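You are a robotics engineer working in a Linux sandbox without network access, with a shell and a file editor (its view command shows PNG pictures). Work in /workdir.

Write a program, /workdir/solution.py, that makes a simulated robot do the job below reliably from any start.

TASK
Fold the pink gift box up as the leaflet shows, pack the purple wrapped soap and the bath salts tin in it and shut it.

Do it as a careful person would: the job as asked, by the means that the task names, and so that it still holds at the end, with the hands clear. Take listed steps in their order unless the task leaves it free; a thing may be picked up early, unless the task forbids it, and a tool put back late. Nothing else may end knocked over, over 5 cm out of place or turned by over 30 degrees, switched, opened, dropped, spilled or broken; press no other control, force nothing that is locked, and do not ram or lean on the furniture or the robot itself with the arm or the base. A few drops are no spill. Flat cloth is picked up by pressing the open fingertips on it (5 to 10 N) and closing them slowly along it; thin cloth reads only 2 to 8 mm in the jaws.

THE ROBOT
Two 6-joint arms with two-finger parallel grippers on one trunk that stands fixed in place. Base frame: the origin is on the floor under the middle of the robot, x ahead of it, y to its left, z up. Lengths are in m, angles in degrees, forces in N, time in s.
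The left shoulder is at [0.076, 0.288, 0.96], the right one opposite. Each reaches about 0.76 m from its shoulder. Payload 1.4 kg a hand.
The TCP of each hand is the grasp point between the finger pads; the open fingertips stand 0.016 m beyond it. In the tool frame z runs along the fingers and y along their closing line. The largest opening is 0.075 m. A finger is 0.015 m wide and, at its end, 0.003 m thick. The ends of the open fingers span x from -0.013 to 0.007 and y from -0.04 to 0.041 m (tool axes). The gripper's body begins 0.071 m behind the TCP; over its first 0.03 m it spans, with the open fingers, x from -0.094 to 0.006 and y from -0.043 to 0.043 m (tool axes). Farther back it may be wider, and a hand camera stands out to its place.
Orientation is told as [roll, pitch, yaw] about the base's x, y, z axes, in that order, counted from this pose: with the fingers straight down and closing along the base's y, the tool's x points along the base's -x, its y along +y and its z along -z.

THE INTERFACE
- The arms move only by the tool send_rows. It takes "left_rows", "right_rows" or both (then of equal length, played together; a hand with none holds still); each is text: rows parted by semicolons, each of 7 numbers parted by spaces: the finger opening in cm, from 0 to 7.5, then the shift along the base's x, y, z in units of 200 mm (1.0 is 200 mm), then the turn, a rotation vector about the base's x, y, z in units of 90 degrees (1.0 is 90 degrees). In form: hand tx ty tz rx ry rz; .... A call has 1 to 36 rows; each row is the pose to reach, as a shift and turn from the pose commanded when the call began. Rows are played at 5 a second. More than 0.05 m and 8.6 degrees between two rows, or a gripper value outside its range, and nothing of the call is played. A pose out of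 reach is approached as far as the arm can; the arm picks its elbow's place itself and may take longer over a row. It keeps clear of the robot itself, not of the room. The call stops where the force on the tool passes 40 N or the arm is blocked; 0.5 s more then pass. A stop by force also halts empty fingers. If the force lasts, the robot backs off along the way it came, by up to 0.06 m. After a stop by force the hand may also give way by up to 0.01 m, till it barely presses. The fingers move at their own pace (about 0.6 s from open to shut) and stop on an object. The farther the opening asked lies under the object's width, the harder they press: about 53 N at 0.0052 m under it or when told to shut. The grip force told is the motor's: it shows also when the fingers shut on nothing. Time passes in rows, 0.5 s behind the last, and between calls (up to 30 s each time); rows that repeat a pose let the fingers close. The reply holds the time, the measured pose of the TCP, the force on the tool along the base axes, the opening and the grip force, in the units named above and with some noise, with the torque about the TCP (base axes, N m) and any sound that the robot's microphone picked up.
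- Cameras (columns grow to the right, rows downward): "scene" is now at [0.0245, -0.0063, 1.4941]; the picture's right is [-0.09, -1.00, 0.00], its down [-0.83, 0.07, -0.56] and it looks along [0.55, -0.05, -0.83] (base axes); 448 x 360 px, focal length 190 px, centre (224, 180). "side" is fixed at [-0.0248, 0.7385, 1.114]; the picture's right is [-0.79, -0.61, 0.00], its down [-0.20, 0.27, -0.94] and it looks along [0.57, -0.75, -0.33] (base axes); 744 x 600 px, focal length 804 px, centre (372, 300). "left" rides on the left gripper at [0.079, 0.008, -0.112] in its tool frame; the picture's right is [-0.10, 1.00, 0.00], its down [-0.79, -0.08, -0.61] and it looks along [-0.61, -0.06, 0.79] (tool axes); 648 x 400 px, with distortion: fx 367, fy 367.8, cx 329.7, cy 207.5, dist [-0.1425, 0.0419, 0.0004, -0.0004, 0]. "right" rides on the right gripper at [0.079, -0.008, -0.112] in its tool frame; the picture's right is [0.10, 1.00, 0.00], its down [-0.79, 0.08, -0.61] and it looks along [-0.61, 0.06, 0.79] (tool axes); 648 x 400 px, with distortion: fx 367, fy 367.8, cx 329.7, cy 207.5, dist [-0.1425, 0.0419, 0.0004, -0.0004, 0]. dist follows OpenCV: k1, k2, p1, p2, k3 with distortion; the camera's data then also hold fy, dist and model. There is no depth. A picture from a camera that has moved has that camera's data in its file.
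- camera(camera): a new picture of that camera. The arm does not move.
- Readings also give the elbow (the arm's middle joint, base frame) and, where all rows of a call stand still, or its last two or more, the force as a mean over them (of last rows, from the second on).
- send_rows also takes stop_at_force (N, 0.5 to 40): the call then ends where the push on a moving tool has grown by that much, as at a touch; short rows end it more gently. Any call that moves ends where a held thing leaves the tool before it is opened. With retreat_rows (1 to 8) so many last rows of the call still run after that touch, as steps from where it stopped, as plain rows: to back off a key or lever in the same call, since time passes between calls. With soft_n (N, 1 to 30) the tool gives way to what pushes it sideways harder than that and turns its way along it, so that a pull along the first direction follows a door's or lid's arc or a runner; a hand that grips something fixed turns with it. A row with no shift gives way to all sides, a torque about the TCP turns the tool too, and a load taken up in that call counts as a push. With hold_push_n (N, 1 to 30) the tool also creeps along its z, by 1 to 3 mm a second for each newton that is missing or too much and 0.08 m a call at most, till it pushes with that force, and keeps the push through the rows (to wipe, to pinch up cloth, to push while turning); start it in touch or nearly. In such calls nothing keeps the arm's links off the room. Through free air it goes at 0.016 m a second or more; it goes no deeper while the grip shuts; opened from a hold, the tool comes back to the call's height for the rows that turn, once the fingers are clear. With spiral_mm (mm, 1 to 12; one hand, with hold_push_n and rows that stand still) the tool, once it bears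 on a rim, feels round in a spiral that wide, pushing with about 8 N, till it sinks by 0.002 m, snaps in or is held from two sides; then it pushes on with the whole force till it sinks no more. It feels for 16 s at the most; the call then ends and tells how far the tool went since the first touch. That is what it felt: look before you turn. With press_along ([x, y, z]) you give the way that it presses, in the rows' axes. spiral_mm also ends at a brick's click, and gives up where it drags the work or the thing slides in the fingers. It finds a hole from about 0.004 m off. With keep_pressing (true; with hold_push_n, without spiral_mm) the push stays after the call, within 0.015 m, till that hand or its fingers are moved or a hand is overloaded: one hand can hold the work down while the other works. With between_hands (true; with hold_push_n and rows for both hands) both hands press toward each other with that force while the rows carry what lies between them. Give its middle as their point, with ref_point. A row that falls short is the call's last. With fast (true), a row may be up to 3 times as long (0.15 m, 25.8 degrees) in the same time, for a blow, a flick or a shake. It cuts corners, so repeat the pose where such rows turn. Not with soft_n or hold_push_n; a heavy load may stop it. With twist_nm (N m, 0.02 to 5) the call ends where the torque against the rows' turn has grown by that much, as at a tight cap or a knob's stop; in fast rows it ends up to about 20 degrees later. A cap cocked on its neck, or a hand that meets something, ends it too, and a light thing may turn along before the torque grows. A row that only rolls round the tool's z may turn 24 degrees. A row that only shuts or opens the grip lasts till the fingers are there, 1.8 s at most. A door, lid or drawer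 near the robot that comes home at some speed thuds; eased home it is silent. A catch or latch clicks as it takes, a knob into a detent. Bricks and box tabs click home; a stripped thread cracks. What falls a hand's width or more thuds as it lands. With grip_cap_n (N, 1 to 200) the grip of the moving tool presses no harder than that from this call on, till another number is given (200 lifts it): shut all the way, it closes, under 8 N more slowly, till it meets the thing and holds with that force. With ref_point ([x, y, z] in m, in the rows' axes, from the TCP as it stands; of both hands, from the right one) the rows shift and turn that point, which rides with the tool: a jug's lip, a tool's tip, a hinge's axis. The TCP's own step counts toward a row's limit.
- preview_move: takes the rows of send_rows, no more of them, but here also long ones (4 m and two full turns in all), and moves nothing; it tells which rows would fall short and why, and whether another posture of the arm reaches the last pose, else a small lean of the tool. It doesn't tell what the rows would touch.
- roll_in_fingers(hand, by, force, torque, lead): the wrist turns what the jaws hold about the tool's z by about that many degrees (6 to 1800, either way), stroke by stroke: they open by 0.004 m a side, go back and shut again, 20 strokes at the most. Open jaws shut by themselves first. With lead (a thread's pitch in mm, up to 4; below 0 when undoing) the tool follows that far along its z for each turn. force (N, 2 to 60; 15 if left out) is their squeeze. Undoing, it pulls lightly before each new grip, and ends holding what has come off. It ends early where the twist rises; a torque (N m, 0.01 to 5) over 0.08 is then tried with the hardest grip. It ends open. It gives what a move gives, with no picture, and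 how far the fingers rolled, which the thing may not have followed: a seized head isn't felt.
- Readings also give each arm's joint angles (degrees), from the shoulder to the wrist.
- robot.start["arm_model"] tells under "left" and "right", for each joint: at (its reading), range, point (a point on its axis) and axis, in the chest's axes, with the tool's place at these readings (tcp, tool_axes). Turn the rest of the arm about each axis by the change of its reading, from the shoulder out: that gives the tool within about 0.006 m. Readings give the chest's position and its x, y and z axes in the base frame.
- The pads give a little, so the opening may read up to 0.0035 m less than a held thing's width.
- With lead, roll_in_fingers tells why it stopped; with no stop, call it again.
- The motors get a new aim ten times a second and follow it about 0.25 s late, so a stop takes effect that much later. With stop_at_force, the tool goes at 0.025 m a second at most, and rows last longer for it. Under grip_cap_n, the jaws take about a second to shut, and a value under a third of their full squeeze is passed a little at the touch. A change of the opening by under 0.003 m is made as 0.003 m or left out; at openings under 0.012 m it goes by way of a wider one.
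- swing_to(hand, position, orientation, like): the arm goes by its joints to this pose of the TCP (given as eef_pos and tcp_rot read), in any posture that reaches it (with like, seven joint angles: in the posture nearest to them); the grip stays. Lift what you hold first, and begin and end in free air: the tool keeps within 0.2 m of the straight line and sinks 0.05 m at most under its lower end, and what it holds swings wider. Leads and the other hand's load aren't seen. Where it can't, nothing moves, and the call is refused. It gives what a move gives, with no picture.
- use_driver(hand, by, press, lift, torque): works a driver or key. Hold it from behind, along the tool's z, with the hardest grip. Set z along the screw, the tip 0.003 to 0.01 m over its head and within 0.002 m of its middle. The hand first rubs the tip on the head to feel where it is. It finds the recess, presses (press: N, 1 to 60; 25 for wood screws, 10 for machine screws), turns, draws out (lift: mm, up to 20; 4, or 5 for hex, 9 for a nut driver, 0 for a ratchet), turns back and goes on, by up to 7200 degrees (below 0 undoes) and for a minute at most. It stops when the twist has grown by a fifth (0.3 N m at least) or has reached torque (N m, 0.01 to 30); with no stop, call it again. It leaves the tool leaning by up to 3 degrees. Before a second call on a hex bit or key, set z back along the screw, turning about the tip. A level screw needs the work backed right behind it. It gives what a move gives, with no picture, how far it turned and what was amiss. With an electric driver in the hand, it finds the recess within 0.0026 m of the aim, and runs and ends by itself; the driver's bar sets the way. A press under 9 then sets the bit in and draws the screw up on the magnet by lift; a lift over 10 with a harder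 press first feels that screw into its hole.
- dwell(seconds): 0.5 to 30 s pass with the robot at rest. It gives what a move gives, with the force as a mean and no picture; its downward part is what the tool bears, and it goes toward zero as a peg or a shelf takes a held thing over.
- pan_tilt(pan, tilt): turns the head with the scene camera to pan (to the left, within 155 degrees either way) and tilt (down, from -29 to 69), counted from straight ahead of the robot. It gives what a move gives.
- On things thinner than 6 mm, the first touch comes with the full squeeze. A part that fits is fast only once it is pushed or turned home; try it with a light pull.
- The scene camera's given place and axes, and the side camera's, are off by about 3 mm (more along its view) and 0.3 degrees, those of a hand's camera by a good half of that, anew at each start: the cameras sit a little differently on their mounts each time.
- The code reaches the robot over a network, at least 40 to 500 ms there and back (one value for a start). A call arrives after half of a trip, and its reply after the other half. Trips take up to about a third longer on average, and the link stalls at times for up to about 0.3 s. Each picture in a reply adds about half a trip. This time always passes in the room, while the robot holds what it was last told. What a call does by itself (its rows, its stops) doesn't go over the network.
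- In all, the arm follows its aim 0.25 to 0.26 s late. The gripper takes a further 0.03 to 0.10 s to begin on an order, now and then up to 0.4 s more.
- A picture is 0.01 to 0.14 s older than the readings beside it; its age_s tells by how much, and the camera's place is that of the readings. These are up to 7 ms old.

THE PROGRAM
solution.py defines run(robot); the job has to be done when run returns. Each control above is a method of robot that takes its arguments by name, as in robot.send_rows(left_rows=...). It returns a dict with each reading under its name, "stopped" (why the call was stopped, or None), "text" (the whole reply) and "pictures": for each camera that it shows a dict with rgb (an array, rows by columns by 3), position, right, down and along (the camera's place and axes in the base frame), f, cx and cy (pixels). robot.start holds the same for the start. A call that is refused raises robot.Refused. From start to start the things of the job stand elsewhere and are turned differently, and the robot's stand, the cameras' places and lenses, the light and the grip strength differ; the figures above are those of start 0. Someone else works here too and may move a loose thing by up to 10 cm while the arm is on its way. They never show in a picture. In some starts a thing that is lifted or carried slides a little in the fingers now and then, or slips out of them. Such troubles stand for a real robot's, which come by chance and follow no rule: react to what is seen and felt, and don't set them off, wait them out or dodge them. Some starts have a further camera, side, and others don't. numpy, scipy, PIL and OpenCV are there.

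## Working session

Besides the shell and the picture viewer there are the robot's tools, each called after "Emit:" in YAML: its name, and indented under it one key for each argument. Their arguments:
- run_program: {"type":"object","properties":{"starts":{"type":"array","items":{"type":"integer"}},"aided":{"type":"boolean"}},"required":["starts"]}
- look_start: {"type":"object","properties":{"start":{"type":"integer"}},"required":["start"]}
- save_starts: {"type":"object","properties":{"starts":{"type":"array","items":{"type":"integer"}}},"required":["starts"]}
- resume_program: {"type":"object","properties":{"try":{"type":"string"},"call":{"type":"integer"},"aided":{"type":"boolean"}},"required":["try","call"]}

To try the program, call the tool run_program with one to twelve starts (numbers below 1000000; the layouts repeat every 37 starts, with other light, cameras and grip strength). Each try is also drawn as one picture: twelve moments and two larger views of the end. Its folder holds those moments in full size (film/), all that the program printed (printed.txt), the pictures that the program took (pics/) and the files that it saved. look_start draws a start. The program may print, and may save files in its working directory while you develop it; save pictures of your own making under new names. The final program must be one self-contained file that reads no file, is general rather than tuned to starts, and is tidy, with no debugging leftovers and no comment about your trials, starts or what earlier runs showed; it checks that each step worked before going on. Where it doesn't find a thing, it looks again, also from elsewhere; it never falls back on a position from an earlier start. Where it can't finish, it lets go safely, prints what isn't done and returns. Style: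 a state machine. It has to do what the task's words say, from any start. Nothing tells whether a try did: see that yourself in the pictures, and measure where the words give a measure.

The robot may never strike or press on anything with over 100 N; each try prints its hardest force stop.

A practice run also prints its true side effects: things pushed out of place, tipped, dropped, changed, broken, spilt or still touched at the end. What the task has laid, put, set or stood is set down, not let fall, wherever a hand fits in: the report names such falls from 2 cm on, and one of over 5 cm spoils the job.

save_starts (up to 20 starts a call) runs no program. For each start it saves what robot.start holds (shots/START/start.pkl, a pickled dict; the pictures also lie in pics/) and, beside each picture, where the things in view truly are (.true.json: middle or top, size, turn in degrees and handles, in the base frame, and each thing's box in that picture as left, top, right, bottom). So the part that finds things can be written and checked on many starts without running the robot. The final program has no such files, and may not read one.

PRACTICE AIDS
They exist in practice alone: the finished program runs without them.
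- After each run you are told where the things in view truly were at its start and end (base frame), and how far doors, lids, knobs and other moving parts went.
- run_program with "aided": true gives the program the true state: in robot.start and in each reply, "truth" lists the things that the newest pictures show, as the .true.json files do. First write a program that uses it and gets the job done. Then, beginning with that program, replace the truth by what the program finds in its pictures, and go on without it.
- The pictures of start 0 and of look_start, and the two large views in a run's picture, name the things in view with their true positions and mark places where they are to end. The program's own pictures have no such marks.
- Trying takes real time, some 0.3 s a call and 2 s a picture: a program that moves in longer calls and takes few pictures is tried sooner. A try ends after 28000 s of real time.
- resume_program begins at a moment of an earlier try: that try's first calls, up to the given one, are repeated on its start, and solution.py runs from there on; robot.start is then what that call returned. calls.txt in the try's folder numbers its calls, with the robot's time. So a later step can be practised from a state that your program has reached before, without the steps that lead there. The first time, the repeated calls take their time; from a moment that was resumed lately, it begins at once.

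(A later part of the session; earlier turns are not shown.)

Emit:
resume_program:
  try: "067_start2"
  call: 28
  aided: true

```text
start 2: the program ran to its end; ended at 1562 s after 566 calls; force stops 0; side effects: none; picture: runs/071_start2/film.png
truly, at the start (base frame, m): pink gift box middle [0.426, 0.262, 0.721], turned -176.0 degrees; purple wrapped soap middle [0.491, -0.143, 0.734], turned -78.0 degrees; pink gift box inside top [0.426, 0.261, 0.723], turned -176.0 degrees; bath salts tin middle [0.406, -0.155, 0.734], turned -82.0 degrees; pink gift box right back ear middle [0.326, 0.159, 0.721], turned to 0.0 degrees (shut 90.0, open 0.0); pink gift box right side middle [0.319, 0.256, 0.721], turned to -0.0 degrees (shut 90.0, open 0.0); pink gift box right lid wing middle [0.342, 0.064, 0.721], turned to 0.0 degrees (shut 90.0, open 0.0); pink gift box back wall middle [0.432, 0.165, 0.721], turned to -0.0 degrees (shut 90.0, open 0.0); pink gift box right front ear middle [0.313, 0.353, 0.721], turned to -0.0 degrees (shut 90.0, open 0.0); pink gift box lid middle [0.438, 0.073, 0.721], turned to 0.0 degrees (shut 90.0, open 0.0); pink gift box front wall middle [0.42, 0.359, 0.721], turned to -0.0 degrees (shut 90.0, open 0.0); pink gift box wall top middle [0.418, 0.388, 0.721], turned to -0.0 degrees (shut 90.0, open 0.0); pink gift box lid flap middle [0.444, -0.014, 0.721], turned to 0.0 degrees (shut 90.0, open 0.0); pink gift box left back ear middle [0.539, 0.173, 0.721], turned to 0.0 degrees (shut 90.0, open 0.0); pink gift box inner wall middle [0.416, 0.417, 0.721], turned to -0.0 degrees (shut 90.0, open 0.0); pink gift box left side middle [0.533, 0.269, 0.721], turned to -0.0 degrees (shut 90.0, open 0.0)
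truly, at the end (base frame, m): pink gift box middle [0.283, 0.249, 0.722], turned -151.0 degrees; purple wrapped soap middle [0.491, -0.143, 0.734], turned -78.0 degrees; pink gift box inside top [0.284, 0.247, 0.723], turned -151.0 degrees; bath salts tin middle [0.406, -0.155, 0.734], turned -82.0 degrees; pink gift box left front ear middle [0.329, 0.386, 0.722], turned to 0.5 degrees (shut 90.0, open 0.0); pink gift box inner wall middle [0.208, 0.384, 0.722], turned to -0.0 degrees (shut 90.0, open 0.0); pink gift box wall top middle [0.222, 0.359, 0.722], turned to -0.0 degrees (shut 90.0, open 0.0); pink gift box front wall middle [0.236, 0.334, 0.722], turned to 0.1 degrees (shut 90.0, open 0.0); pink gift box left side middle [0.377, 0.301, 0.722], turned to 0.0 degrees (shut 90.0, open 0.0); pink gift box right front ear middle [0.142, 0.282, 0.722], turned to 0.0 degrees (shut 90.0, open 0.0); pink gift box left back ear middle [0.423, 0.216, 0.722], turned to 0.1 degrees (shut 90.0, open 0.0); pink gift box right side middle [0.189, 0.197, 0.722], turned to 0.0 degrees (shut 90.0, open 0.0); pink gift box back wall middle [0.33, 0.164, 0.722], turned to -0.0 degrees (shut 90.0, open 0.0); black soap tray middle [0.449, -0.149, 0.724], turned -82.0 degrees; pink gift box right back ear middle [0.236, 0.112, 0.722], turned to 0.1 degrees (shut 90.0, open 0.0); pink gift box left lid wing middle [0.46, 0.127, 0.722], turned to 0.0 degrees (shut 90.0, open 0.0)
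truly, parts that move: pink gift box right back ear turns from 90 (shut) to 0 (open) degrees: 0 at the start, 0 to 0.1 on the way, 0.1 at the end; pink gift box right side turns from 90 (shut) to 0 (open) degrees: -0 at the start, -0 to -0 on the way, 0 at the end; pink gift box right lid wing turns from 90 (shut) to 0 (open) degrees: 0 at the start, 0 to 0 on the way, 0 at the end; pink gift box back wall turns from 90 (shut) to 0 (open) degrees: -0 at the start, -0 to -0 on the way, -0 at the end; pink gift box right front ear turns from 90 (shut) to 0 (open) degrees: -0 at the start, -0 to 0.1 on the way, 0 at the end; pink gift box lid turns from 90 (shut) to 0 (open) degrees: 0 at the start, 0 to 0 on the way, -0 at the end; pink gift box front wall turns from 90 (shut) to 0 (open) degrees: -0 at the start, -0 to 0.1 on the way, 0.1 at the end; pink gift box wall top turns from 90 (shut) to 0 (open) degrees: -0 at the start, -0 to -0 on the way, -0 at the end
Setback: stopped in row 5 (right hand): the arm was blocked (hand on something outside)
Setback: stopped in row 2 (right hand): the arm was blocked (hand on something outside)
Setback: the box is lost
Setback: the box is not as it was
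Setback: the box is lost
Setback: the box is lost
Setback: the box is lost
Setback: the box is lost
Setback: the box is lost
Not done: lift the left side, lift the right side and all that follows.
```

```bash
cd /workdir; grep -v "^\[.*\]     [a-z_]*:[0-9]* [lr] miss" runs/071_start2/out.txt | cut -c1-210 | head -90
```

```text
[28 t0 c1] == WORK lift the right side left flip=-1 tilt=0 y=-40 cost=0.11 | right cost=0.49 behind=80 y=0
[32 t84 c1]   register n 204/258 share 0.79 score 3931 missed ['fw'] -1,8,-2,-1,-2,-1
[32 t84 c1]   cal right [ 0.3  0.1 -0.4 -0.6  2.1  0.7] moved -1,3,0 [-0.2 -0.2 -0.1] misfit [0.1]
[34 t89 c1]   register n 98/136 share 0.72 score 5458 missed ['fw'] 1,-4,0,0,1,0
[34 t89 c1]   cal right [ 0.2 -0.1  0.8 -1.3  1.5  0.9] moved 1,1,1 [-0.5 -0.4  0. ] misfit [0.4 0.4]
[36 t96 c1]   register n 90/129 share 0.70 score 2511 missed ['bw'] 0,3,-1,0,0,0
[36 t96 c1]   cal right [ 0.2 -0.7  1.  -0.8  1.2  0.8] moved 2,3,-2 [-0.6 -0.6  0. ] misfit [0.2 0.6 0.5]
[38 t101 c2]   register n 96/112 share 0.86 score 4432 missed ['fw'] 2,-3,-2,0,0,0
[38 t101 c2]   cal right [-0.  -0.2  0.7 -0.9  1.   0.6] moved 2,2,0 [-0.5 -0.7  0. ] misfit [0.4 0.6 0.7 0.4]
[40 t105 c2]   register n 100/127 share 0.79 score 4065 missed [] -5,1,-2,0,0,0
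[40 t105 c2]   cal right [ 0.2  0.7 -0.1 -0.7  1.3  0.8] moved 1,1,3 [-0.1 -0.8  0. ] misfit [0.5 0.7 0.6 1.  0.9]
[42 t110 c2]   register n 93/130 share 0.72 score 4583 missed ['fw'] 0,-2,-1,0,0,0
[42 t110 c2]   cal right [ 0.2  0.9 -0.3 -0.8  1.3  0.8] moved 1,1,3 [-0.2 -0.8  0. ] misfit [0.5 0.6 0.7 0.9 0.9 0.6]
[44 t115 c2]   register n 99/128 share 0.77 score 4948 missed ['fw'] 3,1,4,0,1,0
[44 t115 c2]   cal right [ 0.2  0.6 -0.1 -0.8  1.3  0.8] moved 1,2,2 [-0.1 -0.6  0. ] misfit [0.4 0.6 0.8 0.8 1.  0.7 0.8]
[46 t121 c2]   register n 128/157 share 0.82 score 3350 missed [] 1,0,0,0,0,1
[46 t121 c2]   cal right [ 0.2  0.7 -0.  -0.8  1.2  0.9] moved 2,2,3 [-0.1 -0.8  0. ] misfit [0.5 0.6 0.7 0.8 1.  0.8 0.7 0.7]
[46 t121 c3] == WORK lift the right side left flip=-1 tilt=0 y=-40 cost=0.11 | right cost=0.49 behind=80 y=0
[48 t127 c3]   glance n 68/95 share 0.72 score 4563 missed [] view [ 0.2 -0.3  0.1 -0.1  0.1 -0.1] box 0,0
[52 t136 c3]   glance n 67/100 share 0.67 score 3818 missed ['fw'] view [ 0.6 -0.2  0.3 -0.1  0.3  0.1] box 0,0
[54 t140 c3]    near   a=  0.0 lean  -4.5 w 50 tip [ 64.8 -39.2  -4. ] bite 4.0 miss -14,-1,3 card 0,2,0 0 F 4,-1,5 G 2,2,8 miss -2,-2,3
[55 t142 c3]    bear   a= -0.0 lean -20.9 w 50 tip [-23.7 -47.4  12.2] bite -12.2 miss 75,7,-14 card -15,3,0 0 F -1,-1,-2 G 0,2,7 miss -2,0,2
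[56 t143 c3]    9      a= -0.0 lean -22.9 w 50 tip [-30.3 -46.8  29.2] bite -29.2 miss 81,7,-23 card -15,3,0 0 F 0,-1,-3 G -1,1,8 miss -2,0,2
[57 t144 c3]    17     a= -0.0 lean -22.9 w 50 tip [-31.8 -46.9  36.2] bite -36.2 miss 81,7,-22 card -15,3,0 0 F 0,-1,-2 G 0,3,7 miss -2,0,2
[58 t145 c3]    26     a= -0.0 lean -23.2 w 50 tip [-34.6 -46.6  43.1] bite -43.1 miss 81,7,-22 card -15,3,0 0 F 0,-2,-2 G -1,3,8 miss -2,0,2
[59 t146 c3]    35     a= -0.0 lean -22.4 w 50 tip [-33.1 -46.3  47.6] bite -47.6 miss 76,6,-20 card -15,3,0 0 F 0,-1,-1 G -3,0,6 miss -2,0,2
[60 t147 c3]    43     a= -0.0 lean -19.0 w 50 tip [-21.3 -44.2  46.3] bite -46.3 miss 59,4,-15 card -15,3,0 0 F 0,0,0 G 0,3,8 miss -2,0,2
[61 t148 c3]    52     a=  0.0 lean -15.5 w 50 tip [-11.5 -41.9  36.6] bite -36.6 miss 44,2,-8 card -15,3,0 0 F 2,1,0 G 2,3,9 miss -2,0,2
[62 t149 c3]    60     a=  0.0 lean -14.3 w 40 tip [ -7.2 -40.8  32.1] bite -32.1 miss 37,1,-7 card -15,3,0 0 F 2,0,0 G 1,3,9 miss -2,0,2
[63 t151 c3]    69     a=  0.0 lean -12.7 w 31 tip [ -3.7 -39.7  33.8] bite -33.8 miss 31,0,-6 card -15,3,0 0 F 1,0,-1 G 2,4,9 miss -2,0,2
[64 t152 c3]    78     a=  0.0 lean -13.5 w 23 tip [ -9.9 -40.1  36.5] bite -36.5 miss 34,0,-6 card -15,3,0 0 F 1,-1,-1 G 0,2,8 miss -2,0,2
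[65 t154 c3]    86     a=  0.0 lean -14.9 w 20 tip [-22.4 -41.1  41.1] bite -41.1 miss 40,1,-10 card -15,3,0 0 F 2,0,0 G 2,3,8 miss -2,0,2
[66 t155 c3]    95     a=  0.0 lean -15.1 w 20 tip [-32.5 -41.7  40.8] bite -40.8 miss 42,2,-9 card -15,3,0 0 F 3,0,0 G 0,3,8 miss -2,0,2
[72 t174 c4]   explain 1 n 140/187 share 0.75 score 5473 missed ['fw'] | 444,263,722 yaw -180.0 rs=4 rfe=105
[75 t188 c5]   explain 2 n 233/333 share 0.70 score 9189 missed ['fw', 'rfe'] | 444,263,721 yaw 179.9 rs=2 rfe=3
[77 t197 c7]   explain 3 n 354/487 share 0.73 score 13757 missed ['fw'] | 444,262,721 yaw 179.9 
[79 t202 c9]   explain 4 n 538/729 share 0.74 score 17422 missed ['fw'] | 444,263,722 yaw -180.0 
[79 t202 c9] SEEN  444,263,721 yaw -180.0 
[79 t202 c9] TRUE  442,262,722 yaw 180.0 tilt 0 
[79 t202 c10] == WORK lift the right side left flip=-1 tilt=0 y=-40 cost=0.09 | right cost=0.49 behind=80 y=0
[82 t213 c10]   glance n 66/94 share 0.70 score 4593 missed ['fw'] view [ 0.4 -0.3  0.2 -0.2 -0.  -0.1] box 0,0
[86 t222 c10]   glance n 70/105 share 0.67 score 3759 missed ['fw'] view [ 0.9 -0.4  0.1 -0.1  0.2  0.1] box -1,0
[88 t226 c10]    near   a=  0.0 lean  -4.4 w 50 tip [ 65.4 -38.3  -4.3] bite 4.3 miss -14,-2,3 card 1,1,0 0 F 3,0,5 G 1,3,8 miss 0,-1,2
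[89 t227 c10]    bear   a= -0.0 lean -20.6 w 50 tip [-20.4 -49.9  11.5] bite -11.5 miss 72,10,-13 card -17,3,0 0 F 1,-1,-2 G 1,4,8 miss -2,0,2
[90 t228 c10]    8      a= -0.0 lean -23.1 w 50 tip [-30.1 -50.3  29.5] bite -29.5 miss 81,10,-23 card -17,3,0 0 F 0,1,-2 G 1,3,7 miss -2,0,2
[91 t229 c10]    17     a= -0.0 lean -23.1 w 50 tip [-31.1 -50.6  36.4] bite -36.4 miss 81,11,-22 card -17,3,0 0 F 1,0,-2 G 1,2,8 miss -2,0,2
[92 t230 c10]    25     a= -0.0 lean -22.9 w 50 tip [-32.9 -50.6  43.4] bite -43.4 miss 80,11,-22 card -17,3,0 0 F 0,-1,-2 G 1,3,8 miss -2,0,2
[93 t232 c10]    34     a= -0.0 lean -22.2 w 50 tip [-32.3 -50.5  47.8] bite -47.8 miss 76,11,-20 card -17,3,0 0 F 1,0,-2 G 0,2,7 miss -2,0,2
[94 t233 c10]    43     a= -0.0 lean -18.9 w 50 tip [-20.2 -47.4  45.8] bite -45.8 miss 59,7,-14 card -17,3,0 0 F 2,0,-1 G 2,5,8 miss -2,0,2
[95 t234 c10]    52     a= -0.0 lean -14.9 w 50 tip [ -8.3 -44.   35.5] bite -35.5 miss 41,4,-6 card -17,3,0 0 F 3,0,1 G -2,0,7 miss -2,0,2
[96 t235 c10]    60     a= -0.0 lean -14.1 w 40 tip [ -6.5 -42.9  32.8] bite -32.8 miss 36,3,-7 card -17,3,0 0 F 2,-1,0 G -1,0,7 miss -1,0,2
[97 t236 c10]    69     a= -0.0 lean -12.9 w 31 tip [ -3.8 -40.9  34.3] bite -34.3 miss 31,1,-6 card -17,3,0 0 F 1,0,-1 G -1,1,8 miss -2,0,2
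[98 t238 c10]    78     a=  0.0 lean -13.8 w 22 tip [-12.  -42.4  38.6] bite -38.6 miss 36,2,-8 card -17,3,0 0 F 2,1,0 G -1,2,8 miss -2,0,2
[99 t239 c10]    86     a=  0.0 lean -14.8 w 19 tip [-22.1 -44.1  41.3] bite -41.3 miss 40,4,-9 card -17,3,0 0 F 3,1,0 G 1,2,8 miss -2,1,2
[100 t240 c10]    95     a=  0.0 lean -15.2 w 19 tip [-32.6 -44.2  41.7] bite -41.7 miss 42,4,-10 card -17,3,0 0 F 2,0,1 G 1,2,9 miss -2,1,2
[106 t261 c10]   explain 1 n 128/151 share 0.85 score 3655 missed [] | 461,261,721 yaw 174.9 rs=2
[106 t261 c10] SEEN  461,261,721 yaw 174.9 rs=2
[106 t261 c10] TRUE  460,260,722 yaw 175.0 tilt 0 
[106 t261 c11] == WORK lift the right side left flip=-1 tilt=0 y=-40 cost=0.08 | right cost=0.49 behind=80 y=0
[109 t266 c11]   glance n 66/95 share 0.69 score 4417 missed ['fw'] view [-0.7  0.3 -0.3  0.1  0.1  0.1] box 0,0
[113 t275 c11]   glance n 68/106 share 0.64 score 3783 missed ['fw'] view [ 0.7 -0.3  0.6 -0.   0.3  0. ] box 0,0
[115 t278 c11]    near   a=  0.0 lean  -4.4 w 50 tip [ 64.1 -37.4  -3.8] bite 3.8 miss -13,-3,2 card 0,1,0 0 F 4,-1,4 G 1,-1,7 miss 0,-2,2
[116 t280 c11]    bear   a= -0.0 lean -20.6 w 50 tip [-21.3 -55.6  11.4] bite -11.4 miss 72,16,-13 card -20,3,0 0 F 2,0,-1 G 1,2,6 miss -1,0,2
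[117 t281 c11]    10     a= -0.0 lean -23.2 w 50 tip [-30.9 -53.9  29.1] bite -29.1 miss 81,14,-23 card -20,3,0 0 F -2,0,-3 G -1,0,6 miss -1,0,2
[118 t282 c11]    18     a= -0.0 lean -22.8 w 50 tip [-30.5 -53.3  35.4] bite -35.4 miss 79,13,-22 card -20,3,0 0 F 0,0,-3 G -1,0,7 miss -1,0,2
[119 t283 c11]    27     a= -0.0 lean -22.6 w 50 tip [-29.8 -52.8  40.4] bite -40.4 miss 76,13,-20 card -20,3,0 0 F 1,0,-1 G 0,0,7 miss -2,0,2
[120 t284 c11]    35     a= -0.0 lean -21.4 w 50 tip [-27.8 -51.9  43.9] bite -43.9 miss 70,12,-17 card -20,3,0 0 F 1,-1,-1 G 2,3,7 miss -1,0,2
[121 t286 c11]    44     a= -0.0 lean -17.8 w 50 tip [-16.8 -48.9  43.6] bite -43.6 miss 54,9,-14 card -20,3,0 0 F 2,1,1 G -1,1,9 miss -1,0,2
[122 t287 c11]    52     a= -0.0 lean -14.6 w 47 tip [ -7.  -45.9  34.7] bite -34.7 miss 39,6,-8 card -20,3,0 0 F 3,1,1 G 3,4,9 miss -1,0,3
[123 t288 c11]    61     a= -0.0 lean -12.9 w 39 tip [ -0.6 -43.3  31.8] bite -31.8 miss 30,3,-6 card -20,3,0 0 F 3,1,0 G 2,1,8 miss 0,0,2
[124 t289 c11]    69     a= -0.0 lean -12.7 w 31 tip [ -3.  -43.2  34.6] bite -34.6 miss 30,3,-6 card -20,3,0 0 F 1,0,-1 G 1,2,7 miss 0,0,2
[125 t291 c11]    78     a=  0.0 lean -13.8 w 22 tip [-12.5 -44.8  39.4] bite -39.4 miss 36,5,-9 card -20,3,0 0 F 0,0,1 G 2,3,7 miss 0,0,2
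[126 t292 c11]    86     a=  0.0 lean -14.0 w 22 tip [-18.5 -45.3  39.2] bite -39.2 miss 36,5,-8 card -20,3,0 0 F 2,0,1 G 1,1,7 miss -1,0,2
[127 t293 c11]    95     a=  0.0 lean -14.9 w 22 tip [-30.  -46.2  40.1] bite -40.1 miss 40,6,-9 card -20,3,0 0 F 3,1,0 G 1,1,7 miss -1,0,2
[133 t313 c11]   explain 1 n 29/173 share 0.17 score 5001 missed ['fw', 'iw', 'bw', 'rs', 'rfe', 'rbe', 'lfe', 'lw'] | 469,263,721 yaw 174.0 rs=29
[136 t323 c12]   explain 2 n 68/299 share 0.23 score 7083 missed ['fw', 'bw', 'rs', 'rfe', 'rbe', 'ls', 'lfe', 'lbe'] | 468,260,721 yaw 173.4 rs=41
[138 t326 c14]   explain 3 n 396/558 share 0.71 score 13208 missed ['fw', 'rw'] | 481,257,721 yaw 169.7 rs=2 rw=-6
[140 t331 c17]   explain 4 n 514/706 share 0.73 score 16906 missed ['fw'] | 482,257,721 yaw 169.7 rs=2 rw=-3
[140 t331 c17] SEEN  482,257,721 yaw 169.7 rs=2
[140 t331 c17] TRUE  480,256,722 yaw 170.0 tilt 0 
[140 t331 c17] == WORK lift the right side left flip=-1 tilt=0 y=-40 cost=0.08 | right cost=0.49 behind=80 y=0
[143 t342 c17]   glance n 68/93 share 0.73 score 4635 missed [] view [-0.3  0.4  0.1  0.   0.1  0.2] box 0,0
[147 t351 c17]   glance n 67/106 share 0.63 score 3764 missed ['fw'] view [ 0.6 -0.2  0.4  0.   0.3 -0. ] box 0,0
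[149 t355 c17]    near   a=  0.0 lean  -4.7 w 50 tip [ 63.8 -37.5  -3.6] bite 3.6 miss -13,-2,2 card 1,1,0 0 F 3,0,4 G 0,0,7 miss 0,-1,2
[150 t356 c17]    bear   a=  0.0 lean -20.1 w 50 tip [-17.4 -56.1  10.1] bite -10.1 miss 68,16,-12 card -23,3,0 0 F 0,0,0 G -1,0,6 miss -1,1,2
[151 t358 c17]    10     a=  0.0 lean -22.8 w 50 tip [-28.3 -56.   29.1] bite -29.1 miss 79,16,-23 card -23,3,0 0 F 1,0,-2 G 0,0,6 miss -2,1,2
[152 t359 c17]    18     a=  0.0 lean -22.5 w 50 tip [-27.  -55.2  35.5] bite -35.5 miss 76,15,-22 card -23,3,0 0 F 0,0,-2 G 0,0,7 miss -2,1,2
[153 t360 c17]    27     a=  0.0 lean -21.9 w 50 tip [-25.7 -54.6  39.6] bite -39.6 miss 72,15,-19 card -23,3,0 0 F 0,-1,-1 G -1,-1,6 miss -2,1,2
[154 t361 c17]    35     a=  0.0 lean -20.9 w 50 tip [-24.5 -53.9  42.7] bite -42.7 miss 67,14,-16 card -23,3,0 0 F 0,-1,-2 G -1,0,6 miss -2,1,2
[155 t362 c17]    44     a=  0.0 lean -17.2 w 50 tip [-13.3 -49.9  42.3] bite -42.3 miss 51,10,-13 card -23,3,0 0 F 1,0,0 G -1,0,7 miss -1,1,2
```

View /workdir/runs/071_start2/film.png

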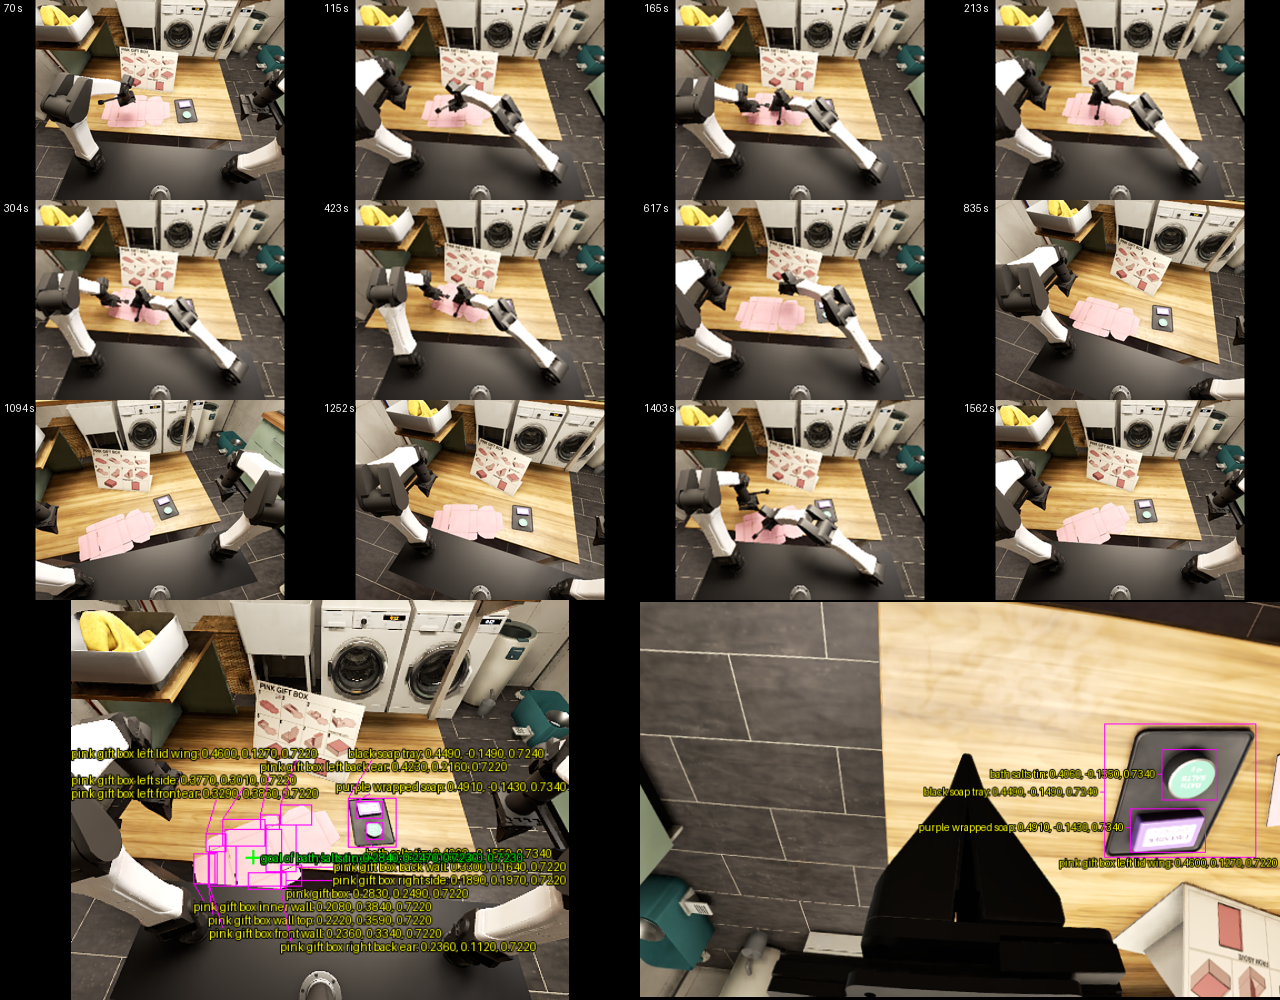

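```bash
cd /workdir; grep -h "TRUE\|== " runs/067_start2/out.txt | cut -c1-150 | head -40; echo; grep "TRUE\|== \|stopped\|PRINT" runs/071_start2/out.txt | cut -c1-170 | sed -n 8,50p; cat dev/x2.py
```

```text
[28 t70 c7] TRUE  426,262,721 yaw -176.0 tilt 0 
[28 t70 c7] == WORK fold the left side left flip=1 tilt=0 y=0 most=35 cost=0.00
[39 t103 c8] TRUE  424,262,722 yaw -176.0 tilt 0 ls=5
[39 t103 c8] == WORK fold the left side left flip=1 tilt=0 y=0 most=42 cost=0.05
[52 t130 c8] TRUE  422,262,722 yaw -176.0 tilt 0 ls=9
[52 t130 c9] == WORK fold the left side left flip=1 tilt=0 y=0 most=42 cost=0.05
[67 t164 c9] TRUE  417,262,722 yaw -175.0 tilt 0 ls=10
[67 t164 c9] == WORK fold the left side left flip=1 tilt=0 y=0 most=42 cost=0.05
[80 t192 c10] TRUE  412,262,722 yaw -174.0 tilt 0 ls=12
[80 t192 c10] == WORK fold the left side left flip=1 tilt=0 y=0 most=42 cost=0.05
[93 t219 c10] TRUE  405,261,722 yaw -174.0 tilt 0 ls=13
[93 t219 c10] == WORK fold the left side left flip=-1 tilt=0 y=0 most=42 cost=0.05
[112 t261 c15] TRUE  396,259,722 yaw -173.0 tilt 0 ls=19
[112 t261 c15] == WORK fold the left side left flip=-1 tilt=0 y=0 most=42 cost=0.05
[122 t287 c15] TRUE  382,256,722 yaw -174.0 tilt 0 ls=22
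[122 t287 c15] == WORK fold the left side left flip=-1 tilt=0 y=0 most=42 cost=0.05
[130 t304 c15] TRUE  368,253,722 yaw -173.0 tilt 0 ls=26
[130 t304 c15] == WORK fold the left side left flip=-1 tilt=0 y=0 most=42 cost=0.06
[148 t339 c20] TRUE  351,247,721 yaw -172.0 tilt 0 ls=32
[148 t339 c20] == WORK fold the left side left flip=-1 tilt=0 y=0 most=42 cost=0.06
[158 t365 c21] TRUE  347,245,722 yaw -172.0 tilt 0 ls=45
[158 t365 c21] == WORK fold the right side left flip=1 tilt=0 y=0 most=35 cost=0.03
[175 t402 c26] TRUE  346,244,722 yaw -172.0 tilt 0 ls=45
[175 t402 c26] == WORK fold the right side left flip=1 tilt=0 y=0 most=35 cost=0.03
[190 t435 c28] TRUE  347,244,722 yaw -172.0 tilt 0 rs=6 ls=45
[190 t435 c28] == WORK fold the right side left flip=1 tilt=0 y=0 most=42 cost=0.08
[202 t461 c28] TRUE  350,244,722 yaw -172.0 tilt 0 rs=10 ls=44
[202 t461 c28] == WORK fold the right side left flip=1 tilt=0 y=0 most=42 cost=0.08
[218 t495 c33] TRUE  356,244,722 yaw -173.0 tilt 0 rs=11 ls=44
[218 t495 c33] == WORK fold the right side left flip=1 tilt=0 y=0 most=42 cost=0.08
[234 t524 c35] TRUE  358,244,722 yaw -173.0 tilt 0 rs=12 ls=44
[234 t524 c35] == WORK fold the right side left flip=1 tilt=0 y=0 most=42 cost=0.08
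[245 t549 c35] TRUE  366,243,722 yaw -173.0 tilt 0 rs=15 ls=44
[245 t549 c36] == WORK fold the right side left flip=1 tilt=0 y=0 most=42 cost=0.09
[257 t568 c36] TRUE  371,243,722 yaw -173.0 tilt 0 rs=21 ls=44
[257 t568 c36] == WORK fold the right side left flip=-1 tilt=0 y=0 most=42 cost=0.09
[274 t608 c42] TRUE  378,243,722 yaw -174.0 tilt 0 rs=32 ls=44
[274 t608 c42] == WORK fold the right side left flip=1 tilt=0 y=0 most=35 cost=0.02
[284 t631 c42] TRUE  376,243,722 yaw -174.0 tilt 0 rs=48 ls=44
[284 t631 c42] == WORK fold the right side left flip=1 tilt=0 y=0 most=35 cost=0.03

[140 t331 c17] == WORK lift the right side left flip=-1 tilt=0 y=-40 cost=0.08 | right cost=0.49 behind=80 y=0
[167 t392 c18] TRUE  504,250,722 yaw 165.0 tilt 0 
[167 t392 c18] == WORK lift the right side left flip=-1 tilt=0 y=-40 cost=0.08 | right cost=0.49 behind=80 y=0
[199 t455 c23] TRUE  527,242,722 yaw 160.0 tilt 0 
[199 t455 c24] == WORK lift the right side left flip=-1 tilt=0 y=-40 cost=0.08 | right cost=0.52 behind=80 y=0
[209 t480 c24]   stopped: stopped in row 5 (right hand): the arm was blocked (hand on something outside); the comman
[209 t480 c24] PRINT Setback: stopped in row 5 (right hand): the arm was blocked (hand on something outside)
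[223 t506 c29] TRUE  549,229,722 yaw 156.0 tilt 0 
[223 t506 c50] == CARRY for lift the left side left roll=90 lean=0 cost=0.00 -> 370,310,721 yaw -159.4 
[236 t565 c51] TRUE  441,300,722 yaw 173.0 tilt 0 
[236 t565 c62] == CARRY for lift the left side left roll=240 lean=0 cost=0.00 -> 382,301,721 yaw -156.6 r
[249 t604 c67] TRUE  404,300,722 yaw 179.0 tilt 0 
[249 t604 c67] == WORK lift the left side left flip=1 tilt=0 y=0 cost=0.04 | right cost=0.48 behind=60 y=0
[261 t637 c67]   stopped: stopped in row 2 (right hand): the arm was blocked (hand on something outside); the comman
[261 t637 c67] PRINT Setback: stopped in row 2 (right hand): the arm was blocked (hand on something outside)
[279 t670 c73] PRINT Setback: the box is lost
[285 t689 c74] TRUE  354,297,722 yaw -180.0 tilt 0 
[285 t689 c74] == WORK fold the left side left flip=-1 tilt=0 y=0 most=35 cost=0.04
[296 t726 c74] TRUE  349,296,722 yaw -180.0 tilt 0 
[296 t726 c74] == WORK fold the left side left flip=1 tilt=0 y=0 most=35 cost=0.01
[307 t753 c75] TRUE  340,296,722 yaw -179.0 tilt 0 
[307 t753 c75] == WORK fold the left side left flip=-1 tilt=0 y=0 most=35 cost=0.02
[318 t780 c75] TRUE  330,294,722 yaw -179.0 tilt 0 
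[318 t780 c76] == WORK lift the left side left flip=1 tilt=0 y=40 cost=0.08 | right cost=0.57 behind=80 y=0
[322 t795 c76] PRINT Setback: the box is not as it was
[335 t821 c79] PRINT Setback: the box is lost
[346 t853 c88] TRUE  330,294,722 yaw -179.0 tilt 0 
[346 t853 c88] == WORK lift the left side left flip=1 tilt=0 y=40 cost=0.08 | right cost=0.61 behind=80 y=0
[382 t937 c94] TRUE  285,283,722 yaw -171.0 tilt 0 
[382 t937 c114] == CARRY for lift the left side left roll=120 lean=0 cost=0.00 -> 317,242,721 yaw -95.7 fw
[401 t1012 c117] PRINT Setback: the box is lost
[406 t1025 c118] TRUE  310,255,722 yaw -168.0 tilt 0 
[406 t1025 c137] == CARRY for lift the left side left roll=120 lean=0 cost=0.00 -> 339,257,721 yaw -93.3 fw
[423 t1086 c141] PRINT Setback: the box is lost
[428 t1098 c142] TRUE  309,256,722 yaw -168.0 tilt 0 
[428 t1098 c142] == WORK lift the left side left flip=1 tilt=0 y=40 cost=0.08 | right cost=0.74 behind=80 y=0
[462 t1178 c145] TRUE  296,254,722 yaw -163.0 tilt 0 
[462 t1178 c162] == CARRY for lift the left side left roll=90 lean=0 cost=0.00 -> 327,255,721 yaw -88.1 rs
[481 t1245 c166] PRINT Setback: the box is lost
[488 t1259 c167] TRUE  294,261,722 yaw -163.0 tilt 0 
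[488 t1259 c186] == CARRY for lift the left side left roll=90 lean=0 cost=0.00 -> 325,262,721 yaw -102.6 f
[506 t1326 c190] PRINT Setback: the box is lost
[516 t1346 c194] TRUE  298,269,722 yaw -162.0 tilt 0 

def tru(name): return next(v['now'] for k, v in DEV.truth.items() if short(k) == name)
def trace_do(self, bench, o):
    push, cap = CONFIG['push'], CONFIG['cap']
    arm, start = o.arm, bench.box.angle[self.name]
    _, lean, opening = self.path(start, o.most)[0]
    wide = min(74.5, opening + 7)
    bench.approach(arm, self.pinned(bench.box, o, lean, wide, 30 + self.length * way(start).imag), wide * MM)
    box = bench.box; H = box.hinge(self.name); c0 = np.array(DEV.truth['pink gift box']['centre'])
    def note(s):
        tips = [apply(inv(H) @ arm.pose(), inner_tip(o, m * arm.width())) * 1000 for m in (1, -1)]
        z = -(H[:3, :3].T @ arm.pose()[:3, 2]); a = tru(self.name)
        P(f'   {s:16} a={a:5.1f} lean {np.degrees(np.arctan2(-z[0], z[2])):5.1f} w {arm.width() * 1000:.1f} g {bench.rig.reading[arm.hand + "_grip_force"]} bite {self.length * way(a).imag + 3 - tips[1][2] + tips[0][2] - 3 + 0:.1f} pin', tips[0].round(1),
          'card', fm(H[:3, :3].T @ (DEV.truth['pink gift box']['centre'] - c0) * 1000), 'F', fm(H[:3, :3].T @ bench.rig.reading[arm.hand + '_force']), 'cmd', fm(gap(arm.commanded, arm.read())[:3] * 1000))
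    path, pinned = self.path(box.angle[self.name], o.most), functools.partial(self.pinned, box, o)
    (_, lean, opening), (top, last_lean, last_opening) = path[0], path[-1]
    bench.expect({self.name: top * 0.45}, high=25)
    arm.go(pinned(lean, wide, 8), step=0.015, hold=1)
    arm.settle()
    arm.contact = TIP
    arm.go(pinned(lean, wide), Key(pinned(lean - 2, wide), push=-8 * EZ), step=0.004); note('down')
    arm.go(Key(pinned(lean - 2, opening), (opening - 2) * MM), hold=2, grip_cap_n=200); note('near')
    arm.go(Key(pinned(lean - 0.5, opening), push=-push * EZ)); note('pin')
    if cap < 100:
        arm.go(Key(opening=0.0), hold=2, grip_cap_n=cap); note(f'squeeze {opening:.1f}')
    else:
        aim = arm.width() / MM - 3.5; arm.go(Key(opening=aim * MM), hold=2); note(f'squeeze {opening:.1f}'); last = opening
    for a, lean, opening in path[1:]:
        arm.contact = inner_tip(o, opening * MM)
        if cap > 100 and bench.rig.reading[arm.hand + "_grip_force"] < CONFIG['low']: aim -= 3.1
        arm.go(Key(pinned(lean, opening), 0.0 if cap < 100 else aim * MM), step=0.02, turn_step=8); note(f'{a:.0f} {lean:.1f} {opening:.1f}')
        if tru(self.name) < a - 18: break
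    back = np.linspace((lean, opening), (min(lean, 12), 74), 9)[1:]
    arm.go(*(Key(pinned(lean, opening), opening * MM) for lean, opening in back), Key(push=NONE),
           raised(pinned(*back[-1]), 0.07), grip_cap_n=200); note('free')
Stroke.do = trace_do
def true_look(b):
    t = DEV.truth['pink gift box']; v = b.arms['left'].picture()
    b.box = b.box.bent({short(k): v['now'] for k, v in DEV.truth.items() if short(k) in PANELS and 'now' in v}).at(lying(*t['centre'][:2], t['yaw']))
    b.unsure, b.guesses = {}, []; P('TRUE', true_box())
Bench.look = true_look
```

```bash
cd /workdir; cat src/50_planner.py; cat src/10_geometry.py | sed -n 1,133p
```

```text
# ---------------------------------------------------------------- planning
# "Room" is a clearance on a common scale: 1 where it is ample, 0 where none is left.

def shortfall(room):
    """What it costs to have only this much room."""
    return np.where(room > 0, np.maximum(1 - room, 0) ** 2 + 0.03 * np.maximum(2.5 - room, 0), np.inf)


def card_room(box, poses, opening, touch=(), skip=()):
    """Per pose, the room between the hand and the card. The fingertips may meet the panels in touch."""
    def need(z, touched):
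        return np.where(touched, np.interp(z, (-0.06, -0.015, 0), (0.005, -0.002, -0.008)), np.interp(z, (-0.06, 0), (0.007, 0.002)))

    keep, touched = (np.isin(RIM.panel, [PANELS.index(name) for name in names]) for names in (set(PANELS) - set(skip), touch))
    local = (box.rim[keep] - poses[:, None, :3, 3]) @ poses[:, :3, :3]
    spare = (hand_distance(local, opening) - HALF_CARD * MM - need(local[..., 2], touched[keep])).min(1)
    hand = np.vstack(hand_parts(round(opening, 3)))
    points = apply(poses, hand)
    for name in {'base', 'back wall', 'lid', 'front wall', *SIDES} - set(skip):
        spare = np.minimum(spare, (box.block(name).distance(points) - need(hand[:, 2], name in touch)).min(1))
    return spare / 0.006


class Ways:
    """The ways in which a hand might do its part, cheapest first.

    trace gives an option's tool poses, one for each of boxes. It also sets the option's cost, and its support
    if it presses on a point that must have the table under it. An option may name the hand that it is for.
    """

    def __init__(self, options, trace, boxes, opening, touch=(), skip=(), ignore=()):
        poses, room = np.array([trace(option) for option in options]), np.full(len(options), 9.0)
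        for k, box in enumerate(boxes):
            left = room > 0
            if box and left.any():
                room[left] = np.minimum(room[left], card_room(box, poses[left, k], opening, touch, skip))
        cost = shortfall(room) + np.array([option.cost for option in options])
        order = np.argsort(cost)[:np.isfinite(cost).sum()]
        self.options, self.poses, self.cost = [options[i] for i in order], poses[order], cost[order]
        self.opening, self.ignore = opening, ignore
        self.hands = np.array([getattr(option, 'hand', '') for option in self.options])
        self.support = np.reshape([getattr(option, 'support', 2 * EX) for option in self.options], (-1, 3))


class Shape:
    """An arm in one posture, as an obstacle to the other."""

    def __init__(self, arm, joints, opening):
        (points,), radii = arm.chain.body(joints, round(opening, 3))
        self.hand, self.centres, self.radii = cKDTree(points[radii == 0]), points[radii > 0], radii[radii > 0]

    def room(self, arm, joints, opening):
        points, radii = arm.chain.body(joints, round(opening, 3))
        to_arm = (np.linalg.norm(points[:, :, None] - self.centres, axis=-1) - self.radii).min(-1)
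        return ((np.minimum(self.hand.query(points, distance_upper_bound=0.15)[0], to_arm) - radii).min(1) - 0.014) / 0.02


class Planner:
    """Knows the furniture. Picks the ways to work, the places for the box and the paths through free air."""
    CORE = patch((-0.04, 0.04), (-0.03, 0.085))

    def __init__(self, rig, table, leaflet, tray):
        self.arms, self.random = rig.arms, np.random.default_rng(0)
        self.edge, self.table = table, Block(table, (0, -2, -0.06), (2, 2, 0))
        slope = leaflet @ frame(turn(EY * np.arctan2(LEAFLET.back, LEAFLET.height)))
        self.things = {'leaflet': Block(slope, (0, -LEAFLET.width / 2, -0.1),
                                        (0.2, LEAFLET.width / 2, np.hypot(LEAFLET.back, LEAFLET.height))),
                       'tray': Block(tray, (*-TRAY / 2, 0), (*TRAY / 2, 0.026))}

    def inland(self, points):
        return apply(inv(self.edge), points)[..., 0]

    def clearance(self, arm, joints, opening, touching=True, ignore=()):
        """Per posture, the room between an arm and the robot and the furniture. Touching fingers may meet the table."""
        points, radii = arm.chain.body(joints, round(opening, 3))
        fingers = np.r_[np.vstack(hand_parts(round(opening, 3)))[:, 2] > -0.045, np.zeros((radii > 0).sum(), bool)]
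        from_column = np.linalg.norm(points[:, :-6, :2] - arm.chain.point[0, :2], axis=-1) - radii[:-6]
        rooms = [(from_column - 0.1) / 0.03, (self.table.distance(points) - radii - 0.003 + fingers * touching) / 0.012]
        rooms += [(block.distance(points) - radii - 0.005) / 0.02
                  for block in (TRUNK, SHELF, *(self.things[name] for name in self.things if name not in ignore))]
        return np.min([room.min(1) for room in rooms], 0)

    def picks(self, ways, arm, moved):
        """The best of the ways for one arm, were the box moved by this much."""
        if not ways.options:
            return []
        poses = moved @ ways.poses
        joints, ease = (v.reshape(*poses.shape[:2], -1) for v in arm.chain.ease(poses.reshape(-1, 4, 4)))
        smooth = np.abs(np.diff(joints, axis=1)).max((1, 2), initial=0) < 1.8
        room = np.where(smooth & (ways.hands != OTHER[arm.hand]) & (self.inland(apply(moved, ways.support)) > 0.008), ease.min((1, 2)), -1)
        order = np.argsort(ways.cost + shortfall(room))[:min((room > 0).sum(), 24)]
        if not len(order):
            return []
        clear = self.clearance(arm, joints[order].reshape(-1, 6), ways.opening, True, ways.ignore).reshape(len(order), -1)
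        cost = ways.cost[order] + shortfall(np.minimum(room[order], clear.min(1)))
        return [SimpleNamespace(**{**vars(ways.options[i]), 'cost': c}, arm=arm, poses=poses[i], joints=joints[i])
                for c, i in sorted(zip(cost, order)) if np.isfinite(c)]

    def best(self, roles, moved=np.eye(4), bound=np.inf):
        """Cost and picks for a worker alone, or for a worker and a holder that keep clear of each other."""
        best = bound, None
        for hand, arm in self.arms.items():
            workers = self.picks(roles[0], arm, moved)
            if not workers or workers[0].cost >= best[0]:
                continue
            if len(roles) == 1:
                best = workers[0].cost, workers[:1]
                continue
            for holder in self.picks(roles[1], self.arms[OTHER[hand]], moved):
                rivals = [worker for worker in workers[:10] if worker.cost + holder.cost < best[0]]
                if rivals:
                    room = Shape(holder.arm, holder.joints[-1], roles[1].opening).room(
                        arm, np.concatenate([worker.joints for worker in rivals]), roles[0].opening)
                    cost = shortfall(room.reshape(len(rivals), -1).min(1)) + [holder.cost + worker.cost for worker in rivals]
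                    if cost.min() < best[0]:
                        best = cost.min(), [rivals[cost.argmin()], holder]
        return best if best[1] else (np.inf, None)

    def stations(self, box):
        """A grid of moves of the box, the cell that leaves it be, and how much room it has in each cell."""
        x, y, yaw = *box.place[:2, 3], heading(box.place)
        dx, dy = np.arange(-10, 11) * 0.03, np.arange(-14, 15) * 0.04
        dx = dx[(dx == 0) | (np.abs(self.inland(box.place[:3, 3]) + dx - 0.14) < 0.13)]
        dy = dy[(dy == 0) | (np.abs(y + dy - 0.08) < 0.28)]
        moves = np.array([[[lying(x + a, y + b, yaw + c) @ inv(box.place) for c in range(0, 360, 15)] for b in dy] for a in dx])
        here, flat = (np.abs(dx).argmin(), np.abs(dy).argmin(), 0), moves.reshape(-1, 4, 4)
        points = apply(flat, box.rim[::2])
        room = np.min([block.distance(points).min(1) for block in (SHELF, *self.things.values())], 0) / 0.02 - 0.3
        room = np.minimum(room, self.inland(apply(flat @ box.place, self.CORE)).min(1) / 0.01).reshape(moves.shape[:3])
        return moves, here, np.where(room >= min(room[here], 0), np.maximum(room, 0.05), -1)

    def carries(self, grips, moves, here, fit):
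        """Per cell, the cost of getting the box there; and a function that gives the first leg of that way."""
        cells, links = np.arange(fit.size).reshape(fit.shape), []
        free, holds = np.flatnonzero(fit > 0), list(itertools.product(self.arms.values(), range(len(grips.options))))
        steps = [d for d in itertools.product((-1, 0, 1), repeat=3) if d > (0, 0, 0)]
        nearby = [np.roll(np.pad(cells, [(1, 1), (1, 1), (0, 0)], constant_values=-1), d, (0, 1, 2))[1:-1, 1:-1].ravel() for d in steps]
        for n, (arm, i) in enumerate(holds, 1):
            joints, room, moved = np.zeros((fit.size + 1, 6)), np.full(fit.size + 1, -1.0), moves.reshape(-1, 4, 4)[free]
            joints[free], room[free] = arm.chain.ease(moved @ grips.poses[i, -1])
            room[free] = np.where(self.inland(apply(moved, grips.support[i:i + 1]))[:, 0] > 0.01, room[free], -1)
            near = np.flatnonzero(room > 0.3)
            if len(near):
                room[near] = np.minimum(room[near], self.clearance(arm, joints[near], grips.opening))
            near = np.flatnonzero(room > 0.3)
            links.append((near, near + n * fit.size, 0.06 + (grips.cost[i] + shortfall(room[near])) / 6))
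            for d, others in zip(steps, nearby):
                a = near[(room[others[near]] > 0.3) & (np.abs(joints[near] - joints[others[near]]).max(1) < 0.6)]
                tight = shortfall(np.minimum(fit.flat[a], fit.flat[others[a]]))
                links.append((a + n * fit.size, others[a] + n * fit.size, 0.006 * np.linalg.norm(d) + 0.1 * tight))
        size = fit.size * (len(holds) + 1)
        starts, ends, lengths = map(np.concatenate, zip(*links or [(free[:0],) * 3]))
        cost, before = dijkstra(coo_matrix((lengths, (starts, ends)), (size, size)), False, cells[here], True)

        def first_leg(cell):
            nodes = [cell]
            while before[nodes[0]] >= 0:
                nodes.insert(0, before[nodes[0]])
            leg = list(itertools.takewhile(lambda node: node >= fit.size, nodes[1:]))
            arm, i = holds[leg[0] // fit.size - 1]
            return SimpleNamespace(**vars(grips.options[i]), arm=arm, moves=[moves.reshape(-1, 4, 4)[node % fit.size] for node in leg])

        return cost[:fit.size], first_leg

    def station(self, box, plans, grips, bound):
        """The first leg toward a place where the plans, with the way there, cost less than bound; or None."""
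        moves, here, fit = self.stations(box)
        way_there, first_leg = self.carries(grips, moves, here, fit)
        way_there = np.where(way_there > 0, way_there + 0.3 * shortfall(fit.ravel()), np.inf)
        floor, best = [sum(ways.cost.min(initial=9) for ways in roles) + 0.05 for roles in plans], None
        for cell in np.argsort(way_there):
            total = way_there[cell] + sum(floor)
            if total + 0.15 >= bound:
                break
            for roles, least in zip(plans, floor):
                if total < bound:
                    total += self.best(roles, moves.reshape(-1, 4, 4)[cell], bound - total + least)[0] - least
            if total < bound:
                bound, best = total, cell
        return None if best is None else first_leg(best)

    def free_room(self, arm, joints, opening, box):
        """Per posture, the room of an arm that should touch nothing."""
        poses, other = arm.chain.poses(joints), self.arms[OTHER[arm.hand]]
        solved, room = arm.chain.ease(poses)
        room = np.where(np.abs(solved - joints).max(1) < 0.01, room + 0.5, -1)
        if arm.load is not None:
            load = apply(poses, (arm.load[:, None] + arm.load).reshape(-1, 3) / 2)
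            room = np.minimum(room, np.min([box.block(name).distance(load).min(1) for name in PANELS], 0) / 0.008)
        return np.min([room, self.clearance(arm, joints, opening, False), card_room(box, poses, opening) / 2.5,
                       Shape(other, other.goal, other.opening).room(arm, joints, opening)], 0)

    def path(self, arm, pose, opening, box):
        """Postures along a way through free air to a pose."""
        start, (end, home) = arm.goal, arm.chain.solve([pose, HOME[arm.hand]])[0]

        def routes():
            yield ()
            for a, b in ((0.035, 0), (0.04, 0.04), (0.08, 0.08), (0.02, 0.1), (0.1, 0.02), (0.14, 0.14)):
                yield arm.chain.solve([raised(arm.aim(), a), raised(pose, b)])[0]
            for _ in range(120):
                via = start + np.sort(self.random.random(2))[:, None] * (end - start)
                via[:, :5] += (home - via)[:, :5] * self.random.uniform(0, 0.8)
                yield via + self.random.normal((0, -0.15, -0.1, 0, 0, 0), 0.15, (2, 6))

        need, best = min(1, self.free_room(arm, np.array([start, end]), opening, box).min() - 0.05), (-np.inf, None)
        for via in routes():
            path = np.concatenate([np.linspace(a, b, int(np.abs(b - a) @ [10, 10, 10, 5, 5, 4]) + 3)[1:]
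                                   for a, b in zip([start, *via], [*via, end])])
            best = max(best, (self.free_room(arm, path, opening, box).min(), path), key=lambda pair: pair[0])
            if best[0] >= need:
                break
        if best[0] < min(need - 0.4, 0):
            raise Setback(f'no clear way for the {arm.hand} arm')
        return best[1]
"""Folds the pink gift box as its leaflet shows, packs the soap and the tin in it and shuts it.

The box is tracked as a tree of hinged panels that is fitted to the hand cameras' pictures. The same
pictures calibrate the arms. A state machine works on the first goal of the leaflet that the tracked
box does not meet, and looks again after every step.

Base-frame lengths are in m. Places on the card are in mm, and hinge angles are in degrees.
"""
import collections
import contextlib
import copy
import functools
import itertools
import re
from types import SimpleNamespace

import cv2
import numpy as np
from scipy.optimize import least_squares
from scipy.sparse import coo_matrix
from scipy.sparse.csgraph import dijkstra
from scipy.spatial import cKDTree
from scipy.spatial.transform import Rotation

HANDS = ('left', 'right')
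OTHER = {'left': 'right', 'right': 'left'}
EX, EY, EZ = np.eye(3)
NONE = np.zeros(3)
DOWN = np.diag([-1.0, 1.0, -1.0])
TABLE = 0.72
MM = 0.001


class Setback(Exception):
    """A step cannot go on as planned."""


# ---------------------------------------------------------------- geometry

def unit(v):
    return np.asarray(v, float) / np.linalg.norm(v)


def turn(vector):
    return cv2.Rodrigues(np.asarray(vector, float))[0]


def rotvec(R):
    return Rotation.from_matrix(R).as_rotvec()


def frame(R=np.eye(3), p=NONE):
    T = np.eye(4)
    T[:3, :3], T[:3, 3] = R, p
    return T


def shift(p):
    return frame(p=p)


def inv(T):
    return frame(T[:3, :3].T, -T[:3, :3].T @ T[:3, 3])


def apply(T, points):
    """Points carried by one pose, or by each of many."""
    points = np.asarray(points, float)
    if T.ndim == 2:
        return points @ T[:3, :3].T + T[:3, 3]
    return points @ np.swapaxes(T[:, :3, :3], 1, 2) + T[:, None, :3, 3]


def about(point, vector):
    R = turn(vector)
    return frame(R, point - R @ point)


def gap(A, B):
    """Shift and turn that take the pose B to A."""
    return np.r_[A[:3, 3] - B[:3, 3], rotvec(A[:3, :3] @ B[:3, :3].T)]


def square(axes):
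    u, _, vt = np.linalg.svd(np.array(axes, float).T)
    return u @ vt


def from_rpy(angles):
    return Rotation.from_euler('xyz', angles, degrees=True).as_matrix() @ DOWN


def to_rpy(R):
    return Rotation.from_matrix(R @ DOWN).as_euler('xyz', degrees=True)


def lying(x, y, yaw, z=TABLE + 1.5 * MM):
    return frame(turn(EZ * np.radians(yaw)), (x, y, z))


def heading(T):
    return np.degrees(np.arctan2(T[1, 0], T[0, 0]))


def wrapped(degrees):
    return (degrees + 180) % 360 - 180


def way(degrees):
    """A direction in a plane, as a complex number."""
    return np.exp(1j * np.radians(degrees))


def choices(**values):
    return [SimpleNamespace(**dict(zip(values, v))) for v in itertools.product(*values.values())]


class Block:
    """A cuboid obstacle."""

    def __init__(self, pose, low, high):
        low, high = np.array(low, float), np.array(high, float)
        self.pose, self.half = pose @ shift((low + high) / 2), (high - low) / 2
        self.into = inv(self.pose)

    def distance(self, points):
        d = np.abs(apply(self.into, points)) - self.half
        return np.linalg.norm(np.maximum(d, 0), axis=-1) + np.minimum(d.max(-1), 0)

    def corners(self):
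        return apply(self.pose, np.array(list(itertools.product((-1, 1), repeat=3))) * self.half)
```

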